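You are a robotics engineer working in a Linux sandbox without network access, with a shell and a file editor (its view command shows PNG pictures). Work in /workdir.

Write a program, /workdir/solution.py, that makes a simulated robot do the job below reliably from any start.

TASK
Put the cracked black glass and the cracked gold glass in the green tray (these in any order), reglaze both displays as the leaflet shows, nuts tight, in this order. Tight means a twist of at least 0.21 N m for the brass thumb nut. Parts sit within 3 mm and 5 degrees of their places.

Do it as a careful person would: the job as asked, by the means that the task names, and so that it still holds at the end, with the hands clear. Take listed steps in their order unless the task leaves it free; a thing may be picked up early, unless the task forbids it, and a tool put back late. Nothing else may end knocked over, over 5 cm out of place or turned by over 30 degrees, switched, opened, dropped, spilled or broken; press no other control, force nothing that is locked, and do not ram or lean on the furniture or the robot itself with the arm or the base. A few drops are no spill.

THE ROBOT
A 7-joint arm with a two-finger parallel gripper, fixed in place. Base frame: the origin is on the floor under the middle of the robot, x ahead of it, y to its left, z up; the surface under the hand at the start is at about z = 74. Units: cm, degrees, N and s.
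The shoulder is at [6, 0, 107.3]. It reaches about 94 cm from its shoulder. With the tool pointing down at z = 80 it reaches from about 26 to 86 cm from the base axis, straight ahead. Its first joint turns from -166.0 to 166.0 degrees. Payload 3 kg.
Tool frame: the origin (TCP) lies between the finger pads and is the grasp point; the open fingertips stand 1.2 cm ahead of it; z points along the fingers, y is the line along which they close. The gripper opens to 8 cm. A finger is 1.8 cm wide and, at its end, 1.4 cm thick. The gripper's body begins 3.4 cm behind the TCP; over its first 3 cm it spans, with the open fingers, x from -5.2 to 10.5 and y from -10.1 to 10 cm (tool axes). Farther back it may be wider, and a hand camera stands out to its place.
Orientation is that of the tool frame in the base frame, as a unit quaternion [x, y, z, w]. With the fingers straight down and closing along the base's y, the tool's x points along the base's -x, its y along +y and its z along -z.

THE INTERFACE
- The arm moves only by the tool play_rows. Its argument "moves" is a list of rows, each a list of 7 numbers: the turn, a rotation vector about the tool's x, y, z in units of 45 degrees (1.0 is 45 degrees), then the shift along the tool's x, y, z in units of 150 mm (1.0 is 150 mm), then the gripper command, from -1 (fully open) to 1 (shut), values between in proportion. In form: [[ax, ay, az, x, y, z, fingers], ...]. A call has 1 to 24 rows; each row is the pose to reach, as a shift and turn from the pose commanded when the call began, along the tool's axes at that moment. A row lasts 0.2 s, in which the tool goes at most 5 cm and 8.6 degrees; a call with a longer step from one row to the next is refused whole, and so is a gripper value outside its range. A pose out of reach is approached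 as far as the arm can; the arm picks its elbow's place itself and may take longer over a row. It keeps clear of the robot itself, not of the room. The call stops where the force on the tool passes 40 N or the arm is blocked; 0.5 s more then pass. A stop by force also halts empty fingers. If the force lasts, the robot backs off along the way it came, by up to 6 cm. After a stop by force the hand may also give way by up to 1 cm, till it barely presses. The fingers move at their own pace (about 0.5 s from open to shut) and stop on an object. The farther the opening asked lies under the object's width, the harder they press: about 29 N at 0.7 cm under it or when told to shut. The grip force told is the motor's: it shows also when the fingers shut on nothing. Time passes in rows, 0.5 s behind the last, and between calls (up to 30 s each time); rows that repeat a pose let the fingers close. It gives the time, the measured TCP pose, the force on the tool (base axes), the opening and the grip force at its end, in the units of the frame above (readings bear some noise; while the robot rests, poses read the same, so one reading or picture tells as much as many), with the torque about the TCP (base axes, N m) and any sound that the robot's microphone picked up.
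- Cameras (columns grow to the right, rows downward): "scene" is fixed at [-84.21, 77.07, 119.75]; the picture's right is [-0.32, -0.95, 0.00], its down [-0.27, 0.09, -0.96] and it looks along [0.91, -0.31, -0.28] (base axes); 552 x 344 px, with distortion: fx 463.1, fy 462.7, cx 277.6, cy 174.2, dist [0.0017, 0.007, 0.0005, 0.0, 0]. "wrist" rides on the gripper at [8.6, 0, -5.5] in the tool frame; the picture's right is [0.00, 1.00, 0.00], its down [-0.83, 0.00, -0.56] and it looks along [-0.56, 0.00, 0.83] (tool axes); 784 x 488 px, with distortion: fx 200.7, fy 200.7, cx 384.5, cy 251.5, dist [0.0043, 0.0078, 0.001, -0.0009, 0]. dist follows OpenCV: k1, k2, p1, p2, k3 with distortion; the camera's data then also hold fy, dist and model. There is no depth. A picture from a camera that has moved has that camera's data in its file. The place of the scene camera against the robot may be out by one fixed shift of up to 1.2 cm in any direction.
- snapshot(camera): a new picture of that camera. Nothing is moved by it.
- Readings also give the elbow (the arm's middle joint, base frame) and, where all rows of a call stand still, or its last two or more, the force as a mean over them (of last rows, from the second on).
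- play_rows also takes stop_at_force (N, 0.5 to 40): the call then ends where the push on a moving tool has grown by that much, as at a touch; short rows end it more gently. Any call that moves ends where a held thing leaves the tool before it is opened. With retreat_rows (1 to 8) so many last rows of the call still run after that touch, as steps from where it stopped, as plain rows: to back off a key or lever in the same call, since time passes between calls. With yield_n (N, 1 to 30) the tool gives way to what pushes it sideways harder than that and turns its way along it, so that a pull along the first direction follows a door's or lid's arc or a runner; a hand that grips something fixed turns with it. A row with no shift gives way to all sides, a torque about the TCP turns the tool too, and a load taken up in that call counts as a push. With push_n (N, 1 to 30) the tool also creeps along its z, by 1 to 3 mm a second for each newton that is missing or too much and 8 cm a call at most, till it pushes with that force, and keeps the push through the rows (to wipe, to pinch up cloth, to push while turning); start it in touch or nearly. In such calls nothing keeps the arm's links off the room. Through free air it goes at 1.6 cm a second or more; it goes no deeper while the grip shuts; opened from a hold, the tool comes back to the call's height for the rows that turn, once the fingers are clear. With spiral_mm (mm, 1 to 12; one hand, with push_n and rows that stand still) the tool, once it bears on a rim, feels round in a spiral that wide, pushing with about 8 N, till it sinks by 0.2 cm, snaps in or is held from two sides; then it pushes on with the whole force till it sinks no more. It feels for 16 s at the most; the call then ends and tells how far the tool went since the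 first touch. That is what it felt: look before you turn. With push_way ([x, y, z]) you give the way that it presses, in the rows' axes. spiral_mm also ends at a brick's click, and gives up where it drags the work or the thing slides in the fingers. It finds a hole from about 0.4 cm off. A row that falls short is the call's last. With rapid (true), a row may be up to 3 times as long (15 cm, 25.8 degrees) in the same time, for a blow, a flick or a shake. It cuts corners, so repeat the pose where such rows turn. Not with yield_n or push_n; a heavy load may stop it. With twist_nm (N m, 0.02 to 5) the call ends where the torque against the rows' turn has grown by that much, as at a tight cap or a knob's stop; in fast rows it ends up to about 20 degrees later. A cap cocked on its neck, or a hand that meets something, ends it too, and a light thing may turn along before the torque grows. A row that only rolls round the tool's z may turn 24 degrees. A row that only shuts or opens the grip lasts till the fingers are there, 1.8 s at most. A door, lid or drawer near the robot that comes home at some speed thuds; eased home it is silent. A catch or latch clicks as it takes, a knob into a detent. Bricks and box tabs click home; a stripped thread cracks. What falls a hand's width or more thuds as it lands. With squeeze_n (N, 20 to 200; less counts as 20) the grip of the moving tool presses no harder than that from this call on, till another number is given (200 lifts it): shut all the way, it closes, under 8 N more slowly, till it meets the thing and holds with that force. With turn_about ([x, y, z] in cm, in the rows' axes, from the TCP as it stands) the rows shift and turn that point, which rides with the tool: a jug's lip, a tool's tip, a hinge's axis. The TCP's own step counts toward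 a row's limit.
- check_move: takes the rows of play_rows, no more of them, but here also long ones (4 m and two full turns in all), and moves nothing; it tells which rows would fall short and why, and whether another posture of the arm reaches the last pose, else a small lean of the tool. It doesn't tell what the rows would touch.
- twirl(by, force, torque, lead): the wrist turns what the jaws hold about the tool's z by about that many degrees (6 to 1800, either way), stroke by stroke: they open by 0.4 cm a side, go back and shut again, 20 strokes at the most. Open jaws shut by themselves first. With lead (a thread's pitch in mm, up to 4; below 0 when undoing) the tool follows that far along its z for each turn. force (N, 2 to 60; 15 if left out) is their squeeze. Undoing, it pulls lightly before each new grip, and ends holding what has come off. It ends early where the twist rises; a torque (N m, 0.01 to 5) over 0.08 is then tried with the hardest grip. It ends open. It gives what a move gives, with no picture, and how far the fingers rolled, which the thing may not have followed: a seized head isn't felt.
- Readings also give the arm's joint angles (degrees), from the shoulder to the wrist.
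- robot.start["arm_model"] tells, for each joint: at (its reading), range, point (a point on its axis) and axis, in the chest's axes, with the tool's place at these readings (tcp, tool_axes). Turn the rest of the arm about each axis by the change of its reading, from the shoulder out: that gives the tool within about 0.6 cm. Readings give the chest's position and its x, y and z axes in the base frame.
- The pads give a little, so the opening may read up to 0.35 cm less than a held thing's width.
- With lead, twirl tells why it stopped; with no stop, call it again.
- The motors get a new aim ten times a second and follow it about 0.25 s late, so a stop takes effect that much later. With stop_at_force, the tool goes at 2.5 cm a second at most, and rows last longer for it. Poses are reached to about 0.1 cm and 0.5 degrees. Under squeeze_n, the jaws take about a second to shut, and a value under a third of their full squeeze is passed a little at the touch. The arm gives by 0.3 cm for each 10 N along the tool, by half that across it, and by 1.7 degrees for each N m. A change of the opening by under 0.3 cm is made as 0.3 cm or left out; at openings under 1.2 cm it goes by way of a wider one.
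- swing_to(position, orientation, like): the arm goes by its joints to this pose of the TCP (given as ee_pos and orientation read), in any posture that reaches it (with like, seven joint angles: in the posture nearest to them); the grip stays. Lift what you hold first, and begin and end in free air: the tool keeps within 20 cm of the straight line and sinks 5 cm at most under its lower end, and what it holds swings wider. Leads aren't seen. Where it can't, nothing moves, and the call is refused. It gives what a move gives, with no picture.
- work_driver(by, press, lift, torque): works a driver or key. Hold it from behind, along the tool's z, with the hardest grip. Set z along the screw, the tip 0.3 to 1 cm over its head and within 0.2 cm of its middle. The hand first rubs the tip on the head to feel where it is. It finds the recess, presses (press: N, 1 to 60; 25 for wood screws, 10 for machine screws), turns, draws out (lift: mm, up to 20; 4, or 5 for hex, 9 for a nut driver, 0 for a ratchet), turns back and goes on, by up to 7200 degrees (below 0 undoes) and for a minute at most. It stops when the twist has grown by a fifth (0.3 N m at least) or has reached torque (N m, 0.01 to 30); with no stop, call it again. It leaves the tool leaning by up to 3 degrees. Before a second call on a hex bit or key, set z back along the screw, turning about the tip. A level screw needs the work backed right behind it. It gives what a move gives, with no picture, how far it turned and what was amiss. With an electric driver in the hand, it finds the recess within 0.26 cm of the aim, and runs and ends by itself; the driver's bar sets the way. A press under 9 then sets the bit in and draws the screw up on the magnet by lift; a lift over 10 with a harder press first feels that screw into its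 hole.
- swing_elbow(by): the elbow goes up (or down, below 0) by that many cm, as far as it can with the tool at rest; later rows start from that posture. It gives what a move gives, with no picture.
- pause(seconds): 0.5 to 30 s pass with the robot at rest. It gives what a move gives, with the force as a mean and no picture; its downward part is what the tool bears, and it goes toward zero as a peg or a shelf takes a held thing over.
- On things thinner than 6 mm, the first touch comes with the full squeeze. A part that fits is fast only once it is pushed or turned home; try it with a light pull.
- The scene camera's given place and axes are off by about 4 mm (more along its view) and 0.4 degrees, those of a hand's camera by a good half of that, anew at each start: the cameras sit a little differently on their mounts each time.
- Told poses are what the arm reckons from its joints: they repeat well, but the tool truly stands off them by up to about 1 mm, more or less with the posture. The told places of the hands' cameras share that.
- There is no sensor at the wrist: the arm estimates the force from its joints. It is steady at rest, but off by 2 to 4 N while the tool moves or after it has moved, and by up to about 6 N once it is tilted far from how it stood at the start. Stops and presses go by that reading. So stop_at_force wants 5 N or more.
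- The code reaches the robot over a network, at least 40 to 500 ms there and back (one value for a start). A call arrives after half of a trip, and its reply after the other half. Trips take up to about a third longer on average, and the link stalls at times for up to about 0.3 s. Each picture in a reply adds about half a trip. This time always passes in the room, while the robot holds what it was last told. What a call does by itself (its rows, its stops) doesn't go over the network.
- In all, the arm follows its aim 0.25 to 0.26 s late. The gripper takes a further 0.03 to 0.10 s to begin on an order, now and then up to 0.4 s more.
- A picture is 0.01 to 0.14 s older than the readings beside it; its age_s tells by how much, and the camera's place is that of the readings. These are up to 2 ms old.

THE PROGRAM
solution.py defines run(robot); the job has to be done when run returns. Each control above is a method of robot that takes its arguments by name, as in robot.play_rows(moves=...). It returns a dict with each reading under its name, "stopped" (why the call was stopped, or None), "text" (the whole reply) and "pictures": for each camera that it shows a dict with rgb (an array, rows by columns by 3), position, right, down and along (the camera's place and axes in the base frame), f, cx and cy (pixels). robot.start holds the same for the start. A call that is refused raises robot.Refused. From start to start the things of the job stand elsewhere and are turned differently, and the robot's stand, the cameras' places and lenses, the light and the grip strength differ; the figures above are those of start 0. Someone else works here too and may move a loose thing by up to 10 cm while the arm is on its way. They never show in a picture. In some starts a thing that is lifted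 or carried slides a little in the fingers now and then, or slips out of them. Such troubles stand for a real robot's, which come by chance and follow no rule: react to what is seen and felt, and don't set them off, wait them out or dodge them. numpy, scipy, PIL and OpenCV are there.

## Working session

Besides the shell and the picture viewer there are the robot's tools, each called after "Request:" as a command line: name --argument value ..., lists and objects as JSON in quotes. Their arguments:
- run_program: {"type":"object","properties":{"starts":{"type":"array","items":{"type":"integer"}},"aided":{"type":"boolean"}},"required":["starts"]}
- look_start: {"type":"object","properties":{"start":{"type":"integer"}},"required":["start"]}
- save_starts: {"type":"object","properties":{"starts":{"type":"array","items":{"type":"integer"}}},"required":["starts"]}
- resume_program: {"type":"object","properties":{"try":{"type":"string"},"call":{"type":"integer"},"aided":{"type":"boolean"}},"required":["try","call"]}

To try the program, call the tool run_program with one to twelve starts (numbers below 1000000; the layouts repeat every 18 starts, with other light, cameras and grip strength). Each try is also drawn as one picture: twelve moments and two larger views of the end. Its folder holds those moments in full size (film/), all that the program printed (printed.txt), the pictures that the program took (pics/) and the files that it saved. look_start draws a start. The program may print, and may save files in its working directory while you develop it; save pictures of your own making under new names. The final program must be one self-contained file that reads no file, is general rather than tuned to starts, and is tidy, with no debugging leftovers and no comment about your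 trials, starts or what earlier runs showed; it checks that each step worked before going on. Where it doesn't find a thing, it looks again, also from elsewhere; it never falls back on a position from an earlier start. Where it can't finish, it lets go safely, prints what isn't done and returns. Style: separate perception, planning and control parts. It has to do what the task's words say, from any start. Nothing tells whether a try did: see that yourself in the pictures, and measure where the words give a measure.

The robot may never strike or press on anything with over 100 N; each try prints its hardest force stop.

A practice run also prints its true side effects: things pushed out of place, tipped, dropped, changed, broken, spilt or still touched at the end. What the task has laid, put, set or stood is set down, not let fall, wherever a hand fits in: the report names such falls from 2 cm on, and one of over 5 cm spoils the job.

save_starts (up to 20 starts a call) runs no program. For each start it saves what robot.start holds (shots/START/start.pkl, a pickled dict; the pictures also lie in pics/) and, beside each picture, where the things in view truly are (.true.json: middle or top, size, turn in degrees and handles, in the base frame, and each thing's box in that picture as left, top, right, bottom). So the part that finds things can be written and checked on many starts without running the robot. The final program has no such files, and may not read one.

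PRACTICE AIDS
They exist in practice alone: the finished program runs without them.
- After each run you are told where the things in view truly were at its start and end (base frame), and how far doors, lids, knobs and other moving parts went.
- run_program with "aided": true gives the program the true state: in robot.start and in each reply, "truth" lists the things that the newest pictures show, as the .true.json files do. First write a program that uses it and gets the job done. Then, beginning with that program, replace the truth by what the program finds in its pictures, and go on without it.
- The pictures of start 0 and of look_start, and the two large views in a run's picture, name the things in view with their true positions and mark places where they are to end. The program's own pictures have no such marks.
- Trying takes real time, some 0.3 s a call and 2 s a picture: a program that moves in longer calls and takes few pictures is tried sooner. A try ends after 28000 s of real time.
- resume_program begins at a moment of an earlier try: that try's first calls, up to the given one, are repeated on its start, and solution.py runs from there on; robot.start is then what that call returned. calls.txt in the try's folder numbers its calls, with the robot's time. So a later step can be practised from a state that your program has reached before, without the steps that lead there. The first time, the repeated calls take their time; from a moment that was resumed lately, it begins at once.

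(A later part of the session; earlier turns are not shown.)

```bash
cd /workdir; cut -c1-170 runs/015_start3/trace.txt
```

```text
start
mould [51.51  6.12 76.05] -90.03 cal [ 0.02 -0.1  -0.02 -0.07 -0.05 -0.06  1.03  0.23  0.19  0.  ]
stock tray glass glass pad pad glass bar nut nut plate glass leaflets (-0.50 26.00 -2.00 y0.0 t0.0,0.0) (-85.00 25.50 -2.00 y0.0 t0.0,0.0)
cracked gold glass at (-21.08 -11.90 0.72 y4.5 t0.0,-0.0) t=52.2 #28
  #32 approach     (-21.09 -11.91 0.71 y4.4 t0.1,-0.0) m0.84 moved 0.02/0.1 err[0.01 0.01]
  grasp h-90 [-0.  0.] lean 0 open 7.2
  #38 pick         (-21.08 -11.94 0.71 y4.3 t0.5,0.5) m0.75 moved 0.03/0.7 err[-0.02  0.01]
  #43 measure_hold (-24.72 14.76 4.86 y177.6 t-0.1,0.3) m0.66 moved 0.01/0.1 err[-0.02  0.03]
  #45 measure_hold (-24.71 14.80 -0.73 y177.0 t0.1,-0.1) m0.96 moved 0.05/0.2 err[0.02 0.01]
  #50 measure_hold (-24.65 14.78 -1.13 y177.0 t-0.3,-0.2) m0.96 moved 0.01/0.1 err[-0.    0.06]
  #53 check        (-24.65 14.74 -1.58 y177.0 t0.2,0.2) m0.82 moved 0.06/0.6 err[-0.04  0.06]
cracked black glass at (-30.26 -12.62 0.66 y4.3 t0.0,-0.1) t=101.1 #53
  #57 approach     (-30.26 -12.68 0.68 y4.4 t0.0,-0.1) m0.85 moved 0.07/0.1 err[-0.05 -0.02]
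  grasp h-90 [-0.  0.] lean 0 open 7.2
  #60 pick         (-30.24 -12.72 0.71 y4.4 t0.3,0.0) m0.74 moved 0.06/0.3 err[-0.1  -0.04]
  #65 measure_hold (-21.24 14.49 4.90 y177.2 t-0.4,0.2) m0.67 moved 0.06/0.3 err[0.01 0.05]
  #67 measure_hold (-21.23 14.70 -0.67 y177.2 t0.3,0.0) m0.66 moved 0.10/0.2 err[0.12 0.04]
  #72 measure_hold (-21.27 15.08 -0.95 y177.5 t1.0,-0.8) m0.64 moved 0.45/1.1 err[ 0.5  -0.02]
  #75 check        (-21.26 15.00 -1.54 y177.4 t1.8,-2.8) m0.56 moved 0.07/2.2 err[0.43 0.07]
  LOOK_FOR bare display #75
   found (-20.97 -13.52 0.41 y4.4 t-0.1,0.0)
  LOOK_FOR bare display #79
   found (-30.14 -14.23 0.46 y4.4 t-0.1,0.0)
bare display at (-20.97 -13.52 0.41 y4.4 t-0.1,0.0) t=151.8 #83
  #86 approach     (-20.99 -13.50 0.47 y4.4 t-0.1,0.0) m0.64 moved 0.06/0.0 err[0.02 0.02]
  grasp h90 [0. 2.] lean 0 open 6.8
  #92 pick         (-20.98 -13.51 0.52 y4.3 t-0.2,0.1) m0.70 moved 0.05/0.2 err[0.01 0.  ]
  #96 measure_hold (4.16 -0.02 5.09 y-0.2 t0.2,-0.3) m0.84 moved 0.06/0.3 err[-0.01  0.05]
  #98 measure_hold (4.21 0.04 1.09 y0.4 t-0.3,-0.1) m0.86 moved 0.00/0.1 err[0.05 0.01]
  #103 measure_hold (4.19 0.03 0.65 y-0.2 t0.0,0.6) m0.85 moved 0.01/0.3 err[0.04 0.02]
  #106 check        (4.21 -0.01 0.60 y-0.3 t-0.3,0.0) m0.91 moved 0.05/0.6 err[-0.01  0.01]
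bare display at (-30.14 -14.23 0.46 y4.4 t-0.1,0.0) t=187.4 #106
  #109 approach     (-30.14 -14.24 0.47 y4.4 t-0.1,0.0) m0.66 moved 0.01/0.0 err[-0.01  0.07]
  grasp h90 [0. 2.] lean 0 open 6.8
  #115 pick         (-30.15 -14.23 0.51 y4.4 t-0.2,-0.0) m0.65 moved 0.04/0.1 err[0.   0.08]
  #119 measure_hold (-4.26 0.04 4.66 y0.4 t3.1,0.2) m0.82 moved 0.13/3.3 err[ 0.06 -0.03]
  #121 measure_hold (-4.25 0.03 1.07 y-0.1 t0.2,-0.5) m0.87 moved 0.00/0.1 err[0.04 0.07]
  #125 STOP lower<place<transfer: stopped in row 3: the force on the tool changed by as much as was asked; the commanded pose now lies on the ro F=[2.0, -0.3, 0.5] w=5.27
  #126 measure_hold (-4.17 -0.03 0.63 y0.4 t-0.5,-0.0) m0.87 moved 0.00/0.0 err[-0.02  0.09]
  #129 check        (-4.16 -0.03 0.59 y0.4 t-0.4,0.0) m0.80 moved 0.02/0.1 err[-0.02  0.07]
black guide bar at (-0.14 -15.28 -2.00 y18.5 t-0.0,0.0) t=222.9 #129
  #132 approach     (-0.06 -15.31 -2.01 y18.4 t-0.0,-0.0) m0.86 moved 0.09/0.1 err[-0.   -0.01]
  grasp h180 [ 0. -0.] lean 0 open 3.8
  #138 pick         (-0.08 -15.34 -2.00 y18.4 t-0.6,-0.1) m0.83 moved 0.03/0.6 err[-0.03  0.01]
  #142 measure_hold (-0.00 -6.42 4.89 y0.4 t-0.8,-0.0) m0.82 moved 0.05/0.9 err[-0.01  0.03]
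  #144 measure_hold (-0.02 -6.35 1.53 y-0.1 t0.5,0.1) m0.82 moved 0.02/0.7 err[0.06 0.04]
  #149 measure_hold (0.01 -6.37 0.01 y-0.1 t-0.0,-0.1) m0.63 moved 0.01/0.2 err[0.04 0.01]
  #152 check        (0.03 -6.40 0.00 y-0.1 t-0.5,-0.3) m0.75 moved 0.03/0.5 err[ 0.01 -0.01]
  LOOK_FOR black guide bar #152
real 274s cpu 23s pictures 58
```

```bash
cd /workdir && ls && ls runs && wc -l src/*.py
```

```text
__pycache__
build.sh
dev
pics
runs
shots
solution.py
src
start0
002_start9
003_start9
004_start9
005_start9
006_start14
006_start7
006_start9
007_start18
007_start19
007_start20
007_start21
007_start22
007_start9
008_start9
009_start9
010_start9
011_start9
012_start9
013_start9
014_start9
015_start3
   73 src/a_head.py
  161 src/b_parts.py
  294 src/c_perception.py
  180 src/d_planning.py
  362 src/e_control.py
  129 src/f_job.py
 1199 total
```

```bash
cd /workdir && cat src/a_head.py src/b_parts.py
```

```text
"""Scrap two cracked glasses and reglaze both displays in the bonding mould.

The file has five parts: geometry helpers, the catalogue of parts, perception,
planning and control; the job at the end ties them together.
Lengths are in cm, angles in degrees and poses are 4 x 4 matrices in the base frame.
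"""
from dataclasses import dataclass
from functools import cached_property
from itertools import product

import cv2
import numpy as np
from scipy.ndimage import gaussian_filter1d
from scipy.optimize import least_squares
from scipy.spatial.transform import Rotation


# ============================================================================
# Geometry
# ============================================================================

def pose(x=0.0, y=0.0, z=0.0, yaw=0.0):
    """A level pose."""
    return motion([x, y, z, 0.0, 0.0, yaw])


def motion(step):
    """The pose of a shift and a rotation vector."""
    result = np.eye(4)
    result[:3, :3] = Rotation.from_rotvec(np.radians(step[3:])).as_matrix()
    result[:3, 3] = step[:3]
    return result


def step_between(start, end):
    """The shift and rotation vector from one pose to another, in the axes of the first."""
    change = np.linalg.solve(start, end)
    return np.r_[change[:3, 3], np.degrees(Rotation.from_matrix(change[:3, :3]).as_rotvec())]


def transform(frame, points):
    return np.asarray(points, float) @ frame[:3, :3].T + frame[:3, 3]


def raised(frame, height):
    return pose(z=height) @ frame


def yaw_of(frame):
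    return np.degrees(np.arctan2(frame[1, 0] - frame[0, 1], frame[0, 0] + frame[1, 1]))


def tilt_of(frame):
    return np.degrees(np.arccos(np.clip(frame[2, 2], -1.0, 1.0)))


def levelled(frame):
    return pose(*frame[:3, 3], yaw_of(frame))


def apart(first, second):
    """The distance between two poses, seen from above."""
    return float(np.hypot(*(first[:2, 3] - second[:2, 3])))


def wrap(angle, period=360.0):
    return (angle + period / 2) % period - period / 2


def box(x, y, z):
    """The corners of a box that is given by three ranges."""
    return np.array([(a, b, c) for a in x for b in y for c in z], float)


# ============================================================================
# Catalogue: what the parts look like
# ============================================================================
# A part's origin is the middle of its underside. Its edges are rows of
# (point, outward normal, depth of the wall under the edge, index of a tone);
# the tone is the mix of red, green and blue that is greater inside the edge.
# Its spots are rows of (point, index of a paint); a paint is a range of
# redness, of yellowness and of lightness.

TONES = np.array([(-.33, -.34, -.33), (.2, .3, .5), (-.7, 0, .7), (.7, 0, -.7),
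                  (.7, -.7, 0), (-.7, .7, 0), (.3, 0, -1), (-1, 0, .4)], np.float32)
DARK, WHITE, BLUE, YELLOW, RED, GREEN, GOLD, TINTED = range(len(TONES))

PAINTS = np.array([[(-.05, .05), (-.04, .065), (0, .72)], [(-.04, .045), (-.04, .055), (.85, 9)],
                   [(-.05, .05), (-.04, .055), (0, 9)], [(-1, -.06), (-1, -.02), (0, 9)],
                   [(-1, -.1), (.08, 1), (0, 9)], [(.18, .38), (.03, .15), (0, 9)],
                   [(.03, .3), (.12, .4), (0, 9)], [(.01, .13), (.1, .25), (0, 9)],
                   [(-1, 1), (-1, .125), (0, 9)]])
SOOT, CHALK, GREY, AZURE, GRASS, CORAL, AMBER, STRAW, NOT_AMBER = range(len(PAINTS))


def line(start, end, z, tone, wall=0.0, trim=0.2):
    """An edge that has the inside on its left."""
    start, end = np.array(start, float), np.array(end, float)
    length = np.linalg.norm(end - start)
    along = (end - start) / length
    stations = np.linspace(trim, length - trim, max(2, round(length / 0.35)))
    return np.array([[*(start + s * along), z, along[1], -along[0], wall, tone] for s in stations])


def outline(corners, z, tone, wall=0.0, trim=0.2):
    following = corners[1:] + corners[:1]
    return np.vstack([line(a, b, z, tone, wall, trim) for a, b in zip(corners, following)])


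def rectangle(x, y, z, tone, wall=0.0, trim=0.2):
    corners = [(x[0], y[0]), (x[1], y[0]), (x[1], y[1]), (x[0], y[1])]
    return outline(corners, z, tone, wall, trim)


def circle(x, y, radius, z, tone, wall=0.0, count=16):
    angles = np.arange(count) * 2 * np.pi / count
    return np.array([[x + radius * c, y + radius * s, z, c, s, wall, tone]
                     for c, s in zip(np.cos(angles), np.sin(angles))])


def inverted(edges):
    """The same edges with the inside on their other side."""
    return edges * [1, 1, 1, -1, -1, 1, 1]


def dodecagon(radius, z, tone, wall):
    corners = circle(0, 0, radius, z, tone, count=24)[1::2, :2]
    return outline(list(corners), z, tone, wall)


def spots(xs, ys, z, paint):
    return np.array([(x, y, z, paint) for x in xs for y in ys], float)


def ring(radius, z, paint):
    return np.c_[circle(0, 0, radius, z, 0, count=8)[:, :3], np.full(8, paint)]


@dataclass
class Grip:
    span: float                   # the part's width between the fingers
    tips: float                   # height of the fingertips over its underside
    headings: tuple               # of the tool, against the part
    offsets: tuple = (0.0,)       # of the fingers from its middle, along the heading


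@dataclass(eq=False)
class Kind:
    name: str
    size: tuple
    edges: np.ndarray
    spots: np.ndarray
    symmetry: float = 360.0       # the turn after which it looks the same
    height: float = 0.0           # of its underside over the bench, as supplied
    count: int = 1
    grip: Grip = None

    @property
    def corners(self):
        width, length, thickness = self.size
        return box((-width / 2, width / 2), (-length / 2, length / 2), (0, thickness))


BENCH_HEIGHT = 74.0               # roughly; it is measured on the mould
BASE_HEIGHT, REST_HEIGHT = 2.0, 2.5
BED_X, BAR_Y, STUD_X = 4.2, 6.4, 9.8
PIN_TOP, DOWEL_TOP, STUD_TOP = 0.7, 1.15, 3.65
ANY_HEADING = tuple(range(0, 360, 30))


def glass_edges(frame_tone, window_tone):
    return np.vstack([rectangle((-2.9, 2.9), (-6.1, 6.1), 0.2, frame_tone, 0.2, 0.6),
                      line((2.55, 4.5), (2.55, -4.5), 0.2, window_tone),
                      line((-2.55, -4.5), (-2.55, 4.5), 0.2, window_tone)])


def glass_spots(frame_paint):
    return np.vstack([spots((-2.1, -1.6, 1.6, 2.1), (-5.6, 5.5), 0.2, frame_paint),
                      spots((-1.2, 1.2), (-3, 0, 2), 0.2, GREY)])


def flat_grip(span, tips):
    return Grip(span, tips, (90, -90), (2.0, -2.0, 2.8, -2.8, 0.0))


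MOULD = Kind(
    "bonding mould", (23, 18, 0.5),
    np.vstack([*(rectangle((x - 2.2, x + 2.2), (-5, 5), 0.5, BLUE, 0.5, 0.3) for x in (-BED_X, BED_X)),
               rectangle((-8.5, 8.5), (-8.9, -7.7), 0, YELLOW),
               rectangle((-8.5, 8.5), (7.7, 8.9), 0, WHITE)]),
    spots((-BED_X, BED_X), (-3, 0, 3), 0.5, AZURE), height=BASE_HEIGHT)
LEAFLET = Kind(
    "leaflet", (42.7, 15, 26), line((-21.3, 0), (21.3, 0), 0.3, WHITE),
    np.vstack([spots(np.linspace(-20, 20, 9), (z * 0.58,), z, CHALK) for z in (1.5, 4, 7)]), count=2)
TRAY = Kind(
    "green tray", (16, 15, 2.5), rectangle((-8, 8), (-7.4, 7.4), 2.3, GREEN, 2.0, 1.2),
    spots((-6, 0, 6), (-6, 6), 1.5, GRASS), symmetry=180)
GOLD_GLASS = Kind(
    "cracked gold glass", (5.8, 12.2, 0.2), glass_edges(YELLOW, YELLOW), glass_spots(STRAW),
    symmetry=180, height=REST_HEIGHT + 0.2, grip=flat_grip(5.8, -0.2))
BLACK_GLASS = Kind(
    "cracked black glass", (5.8, 12.2, 0.2), glass_edges(DARK, DARK), glass_spots(SOOT),
    symmetry=180, height=REST_HEIGHT + 0.2, grip=flat_grip(5.8, -0.2))
DISPLAY = Kind(
    "bare display", (5.4, 11.2, 0.2),
    np.vstack([outline([(-2.7, -4.47), (2.7, -4.47), (2.7, 5.6), (-2.7, 5.6)], 0.2, DARK, 0.2),
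               line((-2.7, -5.6), (-1.2, -5.6), 0.2, GOLD), line((1.2, -5.6), (2.7, -5.6), 0.2, GOLD),
               line((-1.2, -6.1), (1.2, -6.1), 0.2, GOLD), line((2.7, -4.47), (-2.7, -4.47), 0.2, GOLD)]),
    np.vstack([spots((-2.2, -1.6, 1.6, 2.2), (-5.05,), 0.2, AMBER), spots((-1.5, 1.5), (-3, 4), 0.2, GREY)]),
    height=REST_HEIGHT, count=2, grip=flat_grip(5.4, -0.25))
BAR = Kind(
    "black guide bar", (17, 2.4, 1.45),
    outline([(-8.5, -1.2), (8.5, -1.2), (8.5, 1.2), (7.2, 1.2), (7.2, 0.2), (1.2, 0.2), (1.2, 1.2),
             (-1.2, 1.2), (-1.2, 0.2), (-7.2, 0.2), (-7.2, 1.2), (-8.5, 1.2)], 1.45, DARK, 1.45),
    np.vstack([spots(np.linspace(-7, 7, 7), (-0.5,), 1.2, SOOT), spots((-7.8, 0, 7.8), (0.6,), 1.2, SOOT)]),
    count=2, grip=Grip(2.4, 0.85, (0, 180)))
NEW_GLASS = Kind(
    "new white glass", (5.8, 12.2, 0.2),
    np.vstack([glass_edges(WHITE, WHITE), line((2.55, -4.5), (-2.55, -4.5), 0.2, WHITE),
               rectangle((-1.2, 1.2), (5.2, 5.55), 0.2, DARK, trim=0.15)]),
    glass_spots(CHALK), height=REST_HEIGHT, count=2, grip=flat_grip(5.8, -0.25))
PAD = Kind(
    "orange press pad", (5.6, 11.8, 0.4), rectangle((-2.8, 2.8), (-5.9, 5.9), 0.4, RED, 0.4, 0.6),
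    spots((-2, 2), (-5, 0, 5), 0.4, CORAL),
    symmetry=180, height=REST_HEIGHT, count=2, grip=flat_grip(5.6, -0.1))
PLATE = Kind(
    "clear press plate", (22, 13.2, 3.5),
    np.vstack([rectangle((-11, 11), (-6.58, 6.58), 0.8, TINTED, 0.8), circle(0, 0, 1.38, 3.3, DARK, 1.5, 32)]),
    ring(0.7, 3.0, SOOT), symmetry=180, grip=Grip(2.8, 1.6, ANY_HEADING))
NUT = Kind(
    "brass thumb nut", (3, 3, 1.5),
    np.vstack([dodecagon(1.5, 1.5, GOLD, 1.1), circle(0, 0, 0.42, 1.5, DARK, count=12)]),
    np.vstack([ring(0.95, 1.4, AMBER), ring(2.9, 0.8, NOT_AMBER)]),
    symmetry=30, count=2, grip=Grip(2.9, 0.35, ANY_HEADING))
```

```bash
cd /workdir && cat src/c_perception.py
```

```text
# ============================================================================
# Perception
# ============================================================================

class Calibration:
    """Corrections to what a camera tells: its mount (6), focal length, centre (2) and k1."""
    SPREAD = np.array([.3, .3, .3, .3, .3, .3, .7, .7, .7, .002])

    def __init__(self):
        self.values = np.zeros(len(self.SPREAD))


def camera_pose(shot):
    axes = np.column_stack([shot["right"], shot["down"], shot["along"]])
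    return motion(np.r_[shot["position"], Rotation.from_matrix(axes).as_rotvec(degrees=True)])


class Picture:
    """A picture with the camera that took it and the pixels that can be trusted."""

    def __init__(self, shot, calibration, told=None):
        self.rgb = np.asarray(shot["rgb"], np.float32)
        self.calibration = calibration
        self.lens = [shot["f"], shot.get("fy", shot["f"]), shot["cx"], shot["cy"]]
        self.distortion = list(shot.get("dist", [0.0] * 5))
        self.told = camera_pose(shot) if told is None else told
        self.clear = np.zeros(self.rgb.shape[:2], np.uint8)
        self.clear[4:-4, 4:-4] = 1

    @property
    def camera(self):
        return self.told @ motion(self.calibration.values[:6])

    def project(self, points):
        """Pixels of points; those out of the field of view land far off the picture."""
        camera = self.camera
        local = (points - camera[:3, 3]) @ camera[:3, :3]
        depth = np.maximum(local[..., 2], 1e-3)
        x, y = np.clip(local[..., 0] / depth, -3, 3), np.clip(local[..., 1] / depth, -3, 3)
        df, dx, dy, dk = self.calibration.values[6:]
        fx, fy, cx, cy = self.lens
        k1, k2, p1, p2, k3 = self.distortion
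        r2 = x * x + y * y
        radial = 1 + r2 * (k1 + dk + r2 * (k2 + r2 * k3))
        u = (fx + df) * (x * radial + 2 * p1 * x * y + p2 * (r2 + 2 * x * x)) + cx + dx - 0.5
        v = (fy + df) * (y * radial + p1 * (r2 + 2 * y * y) + 2 * p2 * x * y) + cy + dy - 0.5
        return np.stack([u, v], axis=-1)

    def sample(self, pixels, image=None, mode=cv2.INTER_LINEAR):
        grid = pixels.astype(np.float32)
        return cv2.remap(self.rgb if image is None else image, grid[..., 0], grid[..., 1], mode)

    def sees(self, pixels):
        return self.sample(np.atleast_3d(pixels.T).T.reshape(-1, 1, 2), self.clear,
                           cv2.INTER_NEAREST).reshape(pixels.shape[:-1]) > 0

    @cached_property
    def hues(self):
        """Redness, yellowness and lightness of each pixel."""
        red, green, blue = cv2.split(cv2.GaussianBlur(self.rgb, (0, 0), 0.8))
        total = red + green + blue + 30
        return np.dstack([(red - green) / total, (green - blue) / total,
                          total / np.float32(np.percentile(total[:300:4, ::4], 65))])

    def painted(self, pixels, paints):
        """Which pixels show their paint."""
        hues, ranges = self.sample(pixels, self.hues), PAINTS[paints]
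        return ((hues > ranges[..., 0]) & (hues < ranges[..., 1])).all(-1)

    def cover(self, corners, margin=4):
        """Distrust the pixels behind a convex body."""
        pixels = np.clip(self.project(corners), -3000, 3000)
        hull = cv2.convexHull(pixels.astype(np.int32))
        cv2.fillConvexPoly(self.clear, hull, 0)
        cv2.polylines(self.clear, [hull], True, 0, 2 * margin)

    def cover_gripper(self, tool, opening):
        """Distrust the pixels behind the fingers and the hand."""
        for side in (-1, 1):
            tip = box((-.9, .9), (opening / 2, opening / 2 + 1.5), (-.6, 1.2))
            shank = np.vstack([box((-.9, .9), (opening / 2 + 1, opening / 2 + 1.6), (-.5,)),
                               box((-1.1, 1.1), (opening / 2 + .6, opening / 2 + 2.9), (-3.4,))])
            for body in (tip, shank):
                self.cover(transform(tool, body * [1, side, 1]), 6)
        self.cover(transform(tool, box((-5, 2.6), (-10, 10), (-3.4, -5))), 6)


@dataclass
class Sighting:
    pose: np.ndarray
    support: float                # how well the pictures confirm the edges in view, from 0 to 1
    visible: float                # share of the edge points that are in view
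    likeness: float               # share of the spots in view that have their paint

    @property
    def merit(self):
        return self.support * (0.5 + 0.5 * self.likeness) * min(1.0, self.visible / 0.5)


def find_edges(picture, edges, frame, reach):
    """Search along each edge's normal, `reach` pixels either way, for a step of its tone.

    Returns the edge points in view (in the part's frame), the pixels found for them, the
    normals in the picture, which of the points were found and which lie on lengthwise edges.
    """
    points, normals = edges[:, :3].copy(), np.c_[edges[:, 3:5], np.zeros(len(edges))]
    eye = np.linalg.solve(frame, picture.camera[:, 3])[:3]
    points[:, 2] -= edges[:, 5] * (((eye - points) * normals).sum(1) > 0)
    pixels = picture.project(transform(frame, points))
    in_view = picture.sees(pixels)
    points, normals, pixels = points[in_view], normals[in_view], pixels[in_view]
    if not len(points):
        return points, pixels, pixels, np.zeros(0, bool), np.zeros(0, bool)
    along = picture.project(transform(frame, points + 0.02 * np.cross([0, 0, 1], normals))) - pixels
    along /= np.linalg.norm(along, axis=1, keepdims=True) + 1e-12
    outward = np.c_[-along[:, 1], along[:, 0]]
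    offsets = np.arange(-reach - 2.5, reach + 2.6, 0.25)
    grid = pixels[:, None] + offsets[None, :, None] * outward[:, None]
    colours = sum(picture.sample(grid + k * along[:, None], mode=cv2.INTER_CUBIC) for k in (-1, 0, 1))
    profile = np.einsum("nsc,nc->ns", colours / 3, TONES[edges[in_view, 6].astype(int)])
    slope = -4 * gaussian_filter1d(profile, 2.5, axis=1, order=1)
    peaks = (slope >= np.roll(slope, 1, 1)) & (slope > np.roll(slope, -1, 1)) & (abs(offsets) <= reach)
    merit = np.where(peaks, slope * np.exp(-0.8 * (offsets / reach) ** 2), 0)
    best, rows = merit.argmax(1).clip(1, len(offsets) - 2), np.arange(len(points))
    before, top, after = (slope[rows, best + k] for k in (-1, 0, 1))
    fraction = np.clip((after - before) / (2 * (2 * top - before - after) + 1e-9), -1, 1)
    found = pixels + (offsets[best] + 0.25 * fraction)[:, None] * outward
    return points, found, outward, peaks[rows, best] & (top > 2.0), abs(normals[:, 0]) > 0.7


def misfit(picture, frame, matches):
    """How many pixels the found edges lie off those of a part at this pose."""
    points, found, outward, valid, _ = matches
    return ((picture.project(transform(frame, points[valid])) - found[valid]) * outward[valid]).sum(1)


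def judge(kind, frame, pictures):
    """How well a part at this pose explains the pictures; its sides and ends count alike."""
    agreed, sides, paints = [], [], []
    for picture in pictures:
        matches = find_edges(picture, kind.edges, frame, 1.5)
        close = matches[3].copy()
        close[matches[3]] = abs(misfit(picture, frame, matches)) < 0.9
        agreed.append(close)
        sides.append(matches[4])
        pixels = picture.project(transform(frame, kind.spots[:, :3]))[None]
        paints.append(picture.painted(pixels, kind.spots[:, 3].astype(int))[picture.sees(pixels)])
    visible = max(map(len, agreed)) / len(kind.edges)
    agreed, sides, paints = map(np.concatenate, (agreed, sides, paints))
    shares = [agreed[group].sum() / max(group.sum(), 3) for group in (sides, ~sides)]
    return Sighting(frame, float(np.sqrt(np.prod(shares))), visible, paints.mean() if len(paints) else 0.0)


def fit(kind, guess, pictures, spread, reaches=(6, 4, 2.5, 1.5)):
    """Refine a pose on the edges; `spread` tells how far each of its six numbers may be off."""
    spread, step = np.asarray(spread, float), np.zeros(6)
    for reach in reaches:
        matches = [find_edges(p, kind.edges, guess @ motion(step), reach) for p in pictures]
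        scale = max(0.3, reach / 4)

        def errors(trial):
            frame = guess @ motion(trial)
            return np.concatenate([misfit(p, frame, m) for p, m in zip(pictures, matches)])

        error = errors(step)
        slopes = np.column_stack([errors(step + 1e-3 * axis) - error for axis in np.eye(6)]) / 1e-3
        for _ in range(5):
            weighted = slopes.T / (scale ** 2 + error ** 2) / 4
            change = np.linalg.solve(weighted @ slopes + np.diag(spread ** -2),
                                     weighted @ error + step / spread ** 2)
            step, error = step - change, error - slopes @ change
    return judge(kind, guess @ motion(step), pictures)


def track(kind, guess, pictures, spread, departures=()):
    """Fit a part near a guess; if that is not convincing, begin again from other poses."""
    best = fit(kind, guess, pictures, spread)
    bonus = 0.06
    for start in departures:
        if best.support > 0.8:
            break
        other = fit(kind, start, pictures, spread, (10, 6, 4, 2.5, 1.5))
        if other.merit > best.merit + bonus:
            best, bonus = other, 0.0
    return best


def detect(kind, pictures, area, extent, heights, spread):
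    """All likely places of a part in an area, at some heights over it; the best first."""
    sightings = [fit(kind, place, pictures, spread)
                 for height in heights
                 for score, place in search(kind, pictures, area @ pose(z=height), extent, count=kind.count + 3)
                 if score > 0.12]
    sightings += [fit(kind, s.pose @ pose(yaw=180), pictures, spread)
                  for s in sightings if kind.symmetry == 360 and s.merit > 0.25]
    distinct = []
    for sighting in sorted(sightings, key=lambda s: -s.merit):
        if all(apart(sighting.pose, other.pose) > 0.8 * min(kind.size[:2]) for other in distinct):
            distinct.append(sighting)
    return distinct


def calibrate(calibration, pictures, guess):
    """Fit the wrist camera's corrections and the mould's pose to pictures from all round."""
    def apply(numbers):
        calibration.values = numbers[4:] * Calibration.SPREAD
        return guess @ pose(*numbers[:4])

    numbers = np.r_[np.zeros(4), calibration.values / Calibration.SPREAD]
    for reach in (9, 6, 4, 2.5, 1.5):
        mould = apply(numbers)
        matches = [find_edges(p, MOULD.edges, mould, reach) for p in pictures]

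        def errors(trial):
            frame = apply(trial)
            return np.concatenate([misfit(p, frame, m) for p, m in zip(pictures, matches)] + [trial[4:]])

        numbers = least_squares(errors, numbers, loss="soft_l1", f_scale=reach / 6, max_nfev=12).x
    return judge(MOULD, apply(numbers), pictures)


def search(kind, pictures, area, extent, turns=None, count=4, scale=4.0):
    """The best matches of a part that lies in the xy plane of the pose `area`.

    The pictures are redrawn as seen from above at `scale` pixels a cm, and the part's
    edges and spots are slid and turned over them, `extent` cm either way from the area's origin.
    Returns pairs of a score (at most 1) and a pose, the best first.
    """
    edges = kind.edges
    radius = max(np.hypot(*points[:, :2].T).max() for points in (edges, kind.spots))
    border = int(radius * scale) + 2
    half = (np.array(extent) * scale).astype(int)
    xs, ys = (np.arange(-h - border, h + border + 1) / scale for h in half)
    layers = np.c_[edges[:, 2], edges[:, 6]]
    slopes = {(z, tone): slope_map(pictures, area @ pose(z=z), xs, ys, TONES[int(tone)])
              for z, tone in np.unique(layers, axis=0)}
    paints = {(z, paint): paint_map(pictures, area @ pose(z=z), xs, ys, int(paint))
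              for z, paint in np.unique(kind.spots[:, 2:], axis=0)}
    if turns is None:
        turns = np.arange(0, kind.symmetry, min(6.0, 100 / (radius * scale)))
    columns, rows = 2 * half + 1
    best, best_turn = np.full((rows, columns), -1, np.float32), np.zeros((rows, columns))
    for turn in turns:
        turned = pose(yaw=turn)[:2, :2].T
        edge_cells, spot_cells = (np.rint(points[:, :2] @ turned * scale).astype(int) + border
                                  for points in (edges, kind.spots))
        score, across = np.zeros_like(best), {}
        for (i, j), (nx, ny), layer in zip(edge_cells, (edges[:, 3:5] @ turned).round(2), layers):
            key = (nx, ny, *layer)
            if key not in across:
                slope_x, slope_y = slopes[key[2:]]
                across[key] = cv2.addWeighted(slope_x, -nx, slope_y, -ny, 0)
            score += across[key][j:j + rows, i:i + columns]
        likeness = sum(paints[tuple(layer)][j:j + rows, i:i + columns]
                       for (i, j), layer in zip(spot_cells, kind.spots[:, 2:])) / len(kind.spots)
        score *= (0.2 + 0.8 * likeness ** 2) / len(edges)
        best_turn[score > best] = turn
        np.maximum(best, score, out=best)
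    matches = []
    for _ in range(count):
        j, i = np.unravel_index(best.argmax(), best.shape)
        place = pose(xs[i + border], ys[j + border], 0, best_turn[j, i])
        matches.append((float(best[j, i]), area @ place))
        cv2.circle(best, (int(i), int(j)), int(0.7 * min(kind.size[:2]) * scale), -1, -1)
    return matches


def blend(pictures, plane, xs, ys, draw):
    """Merge what `draw` makes of each picture on a plane; the nearest view weighs most."""
    x, y = np.meshgrid(xs, ys)
    points = transform(plane, np.stack([x, y, np.zeros_like(x)], axis=-1))
    total, weight = 0.0, 1e-12
    for picture in pictures:
        pixels = picture.project(points)
        seen = cv2.erode(picture.sample(pixels, picture.clear, cv2.INTER_NEAREST), np.ones((3, 3)))
        nearness = seen * np.linalg.norm(points - picture.camera[:3, 3], axis=-1) ** -3
        total, weight = total + nearness * draw(picture, pixels), weight + nearness
    return (total / weight).astype(np.float32)


def slope_map(pictures, plane, xs, ys, tone):
    """The direction in which a tone rises, at each spot of a plane; shorter where it is faint."""
    def draw(picture, pixels):
        drawn = picture.sample(pixels, cv2.GaussianBlur(picture.rgb @ tone, (0, 0), 0.6))
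        drawn = cv2.GaussianBlur(drawn, (0, 0), 0.7)
        slope = np.array([cv2.Sobel(drawn, -1, 1, 0), cv2.Sobel(drawn, -1, 0, 1)]) / 8
        return slope / (np.hypot(*slope) + 4)

    return blend(pictures, plane, xs, ys, draw)


def paint_map(pictures, plane, xs, ys, paint):
    return blend(pictures, plane, xs, ys, lambda picture, pixels: picture.painted(pixels, paint))
```

```bash
cd /workdir && cat src/d_planning.py
```

```text
# ============================================================================
# Planning
# ============================================================================

POINTING_DOWN = motion([0, 0, 0, 0, 180, 0])
FINGERTIPS = 1.2                  # ahead of the TCP
WRIST_TURN = (-108.0, 195.0)      # the tool's heading, counted from the arm's own direction
WRIST_BEHIND, WRIST_ASIDE, WRIST_REACH = 20.7, 8.8, 70.5
HAND = box((-5.2, 10.5), (-10.1, 10.1), (-3.4,))
LEANS = (0, 6, 12, 18, 24, 30, -6, -12)
RELEASE_GAP = 0.3                 # between each finger and a part that is let go


def tool_pose(x, y, z, heading, pitch=0.0, roll=0.0):
    """The tool pointing down, with its camera looking towards `heading`."""
    return pose(x, y, z, heading) @ motion([0, 0, 0, roll, pitch, 0]) @ POINTING_DOWN


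def heading_of(tool):
    return yaw_of(tool @ POINTING_DOWN)


def at_height(frame, z):
    return raised(frame, z - frame[2, 3])


class Kinematics:
    """What the arm can reach, and the way between two poses that its wrist allows."""

    def __init__(self, start):
        self.shoulder = np.add(start["chest position"], start["arm_model"]["point"][0])

    def bearing(self, tool):
        wrist = tool[:3, 3] - WRIST_BEHIND * tool[:3, 2] - self.shoulder
        return np.degrees(np.arctan2(wrist[1], wrist[0]))

    def wrist_turn(self, tool, near=np.mean(WRIST_TURN)):
        return near + wrap(heading_of(tool) - self.bearing(tool) - near)

    def reaches(self, tool):
        to_flange = tool[:3, 3] - WRIST_BEHIND * tool[:3, 2] - self.shoulder
        axial = to_flange @ tool[:3, 2]
        radial = np.sqrt(to_flange @ to_flange - axial ** 2) - WRIST_ASIDE
        return (np.hypot(axial, radial) < WRIST_REACH and radial > 15
                and WRIST_TURN[0] < self.wrist_turn(tool) < WRIST_TURN[1])

    def path(self, start, wrist_turn, targets, stride):
        """Poses along straight lines through the targets, at most `stride` cm apart."""
        def numbers(tool, turn):
            lean = tool[:3, :3] @ tool_pose(0, 0, 0, heading_of(tool))[:3, :3].T
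            return np.r_[tool[:3, 3], Rotation.from_matrix(lean).as_rotvec(degrees=True),
                         self.bearing(tool) + turn]

        waypoints = [numbers(start, self.wrist_turn(start, wrist_turn))]
        for target in targets:
            turn = self.wrist_turn(target, wrist_turn)
            if abs(turn - wrist_turn) > 20:
                turn = self.wrist_turn(target)
            wrist_turn, change = turn, numbers(target, turn) - waypoints[-1]
            count = max(1, int(np.ceil(max(np.linalg.norm(change[:3]) / stride,
                                           np.hypot(np.linalg.norm(change[3:6]), change[6]) / 7.5))))
            strides = np.r_[0.35, 0.7, np.ones(count - 1), 0.7, 0.35] if count > 2 else np.ones(count)
            waypoints += list(waypoints[-1] + np.outer(np.cumsum(strides) / strides.sum(), change))
        return [motion(w[:6]) @ tool_pose(0, 0, 0, w[6]) for w in waypoints[1:]]


def posts(x, y, radius, height):
    """The top rims of four posts that stand mirrored about the mould's middle."""
    return np.vstack([circle(a * x, b * y, radius, height, 0, count=8)[:, :3]
                      for a in (-1, 1) for b in (-1, 1)])


MOULD_POINTS = np.vstack(
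    [rectangle((-11.5, 11.5), (-9, 9), 0, 0)[:, :3],
     posts(STUD_X, 0, 0.4, STUD_TOP), posts(7.8, 6.8, 0.3, DOWEL_TOP)]
    + [posts(BED_X + dx, y, 0.2, PIN_TOP) for dx, y in ((-3, 4.2), (3, 4.2), (-1.9, 5.9), (1.9, 5.9))])
LEAFLET_POINTS = np.array([(x, 0.58 * z - 0.5, z) for x in np.arange(-22, 22.1, 2) for z in range(0, 27)])


def clearances(tool, opening, obstacles):
    """How far the fingers and the hand, coming down to this pose, stay from some points."""
    x, y, z = transform(np.linalg.inv(tool), obstacles).T
    half = opening / 2
    pieces = [((-0.9, 0.9), (half, half + 1.4), FINGERTIPS),
              ((-1.1, 1.1), (half, half + 2.9), -0.8),
              ((-5.2, 10.5), (0.0, 10.1), -3.4)]
    tip, shank, hand = (np.max([x0 - x, x - x1, y0 - abs(y), abs(y) - y1, z - lowest], axis=0).min()
                        for (x0, x1), (y0, y1), lowest in pieces)
    return min(tip, shank), hand


def crowding(tool, opening, obstacles):
    """A cost for coming close to something; infinite for touching it."""
    fingers, hand = clearances(tool, opening, obstacles)
    if min(fingers, hand) < 0.05:
        return np.inf
    return 40 * max(0.45 - fingers, 0) + 12 * max(1.5 - hand, 0)


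@dataclass
class Seat:
    """Where a part is to end, and how it gets there."""
    pose: np.ndarray
    guided: float                 # the height over the seat from which guides surround it
    drop: float = 0.03            # the height over the seat at which it is let go
    slack: tuple = (0.25, 0.16, 1.5)      # how far it may end off: sideways, in height, in tilt

    def poses(self, kind):
        return [self.pose @ pose(yaw=turn) for turn in np.arange(0, 360, kind.symmetry)]

    def holds(self, kind, frame, lift=0.0):
        sideways, height, tilt = self.slack
        turn = wrap(yaw_of(frame) - yaw_of(self.pose), kind.symmetry)
        return (apart(frame, self.pose) < sideways and (kind is NUT or abs(turn) < 10 * sideways)
                and frame[2, 3] - self.pose[2, 3] - lift < height and tilt_of(frame) < tilt)


@dataclass
class Grasp:
    tool: np.ndarray              # in the part's frame
    opening: float                # of the fingers on their way down


def plan_grasp(kind, part, goals, obstacles, centre, kinematics):
    """The best way to hold a part both where it lies and at one of the goals, or None.

    The hand stays as far as it can on the side of `centre`, where the bench is known to be free.
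    """
    grip, best, least = kind.grip, None, np.inf
    for lean, offset, heading in product(LEANS, grip.offsets, grip.headings):
        cost = (1.5 if lean < 0 else 1.0) * abs(lean) + abs(offset) - 0.4 * offset
        if cost >= least:
            continue
        tips = grip.tips + 0.45 * abs(np.sin(np.radians(lean)))
        grasp = pose(yaw=heading) @ tool_pose(offset, 0, tips, 0, lean) @ pose(z=-FINGERTIPS)
        tool = part @ grasp
        if not (kinematics.reaches(tool) and kinematics.reaches(raised(tool, 6))):
            continue
        picking, opening = min((crowding(tool, grip.span + 2 * gap, obstacles) + 5 * (0.7 - gap),
                                grip.span + 2 * gap) for gap in (0.7, 0.45, 0.25))
        overhang = np.linalg.norm(transform(tool, HAND) - centre, axis=1).max()
        cost += picking + abs(kinematics.wrist_turn(tool) - 20) / 60 + 0.5 * max(overhang - 30, 0)
        for goal in goals:
            placed = goal @ grasp
            total = cost + abs(kinematics.wrist_turn(placed) - 20) / 60
            if total < least and kinematics.reaches(placed) and kinematics.reaches(raised(placed, 6)):
                total += crowding(placed, grip.span + 2 * RELEASE_GAP, obstacles)
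                if total < least:
                    best, least = Grasp(grasp, opening), total
    return best


def choose_goal(kind, goals, hold, obstacles, kinematics):
    """Of equally good poses for a part in the hand, the one that the arm suits best, or None."""
    def cost(goal):
        tool = goal @ np.linalg.inv(hold)
        if not (kinematics.reaches(tool) and kinematics.reaches(raised(tool, 4))):
            return np.inf
        return (crowding(tool, kind.grip.span + 2 * RELEASE_GAP, obstacles)
                + abs(kinematics.wrist_turn(tool) - 20) / 60)

    goal = min(goals, key=cost)
    return goal if np.isfinite(cost(goal)) else None


def slides(hold):
    """Poses in the tool's frame that a part may have slid or swung to between the fingers."""
    contact = pose(z=FINGERTIPS - 0.4)
    steps = sorted(product((0, 0.5, -0.5, 1.1, -1.1, 1.8, -1.8), (0, 5, -5, 12, -12, 22, -22)),
                   key=lambda s: abs(s[0]) + abs(s[1]) / 8)
    return [contact @ motion([x, 0, 0.1, 0, swing, 0]) @ np.linalg.inv(contact) @ hold for x, swing in steps]


def pocket(near_bar, far_bar, x, z):
    """The middle of the pocket between two guide bars that face each other."""
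    near, far = transform(near_bar, (x, 0.2, 0)), transform(far_bar, (-x, 0.2, 0))
    along = far - near
    return pose(*(near + far)[:2] / 2, z, np.degrees(np.arctan2(-along[0], along[1])))
```

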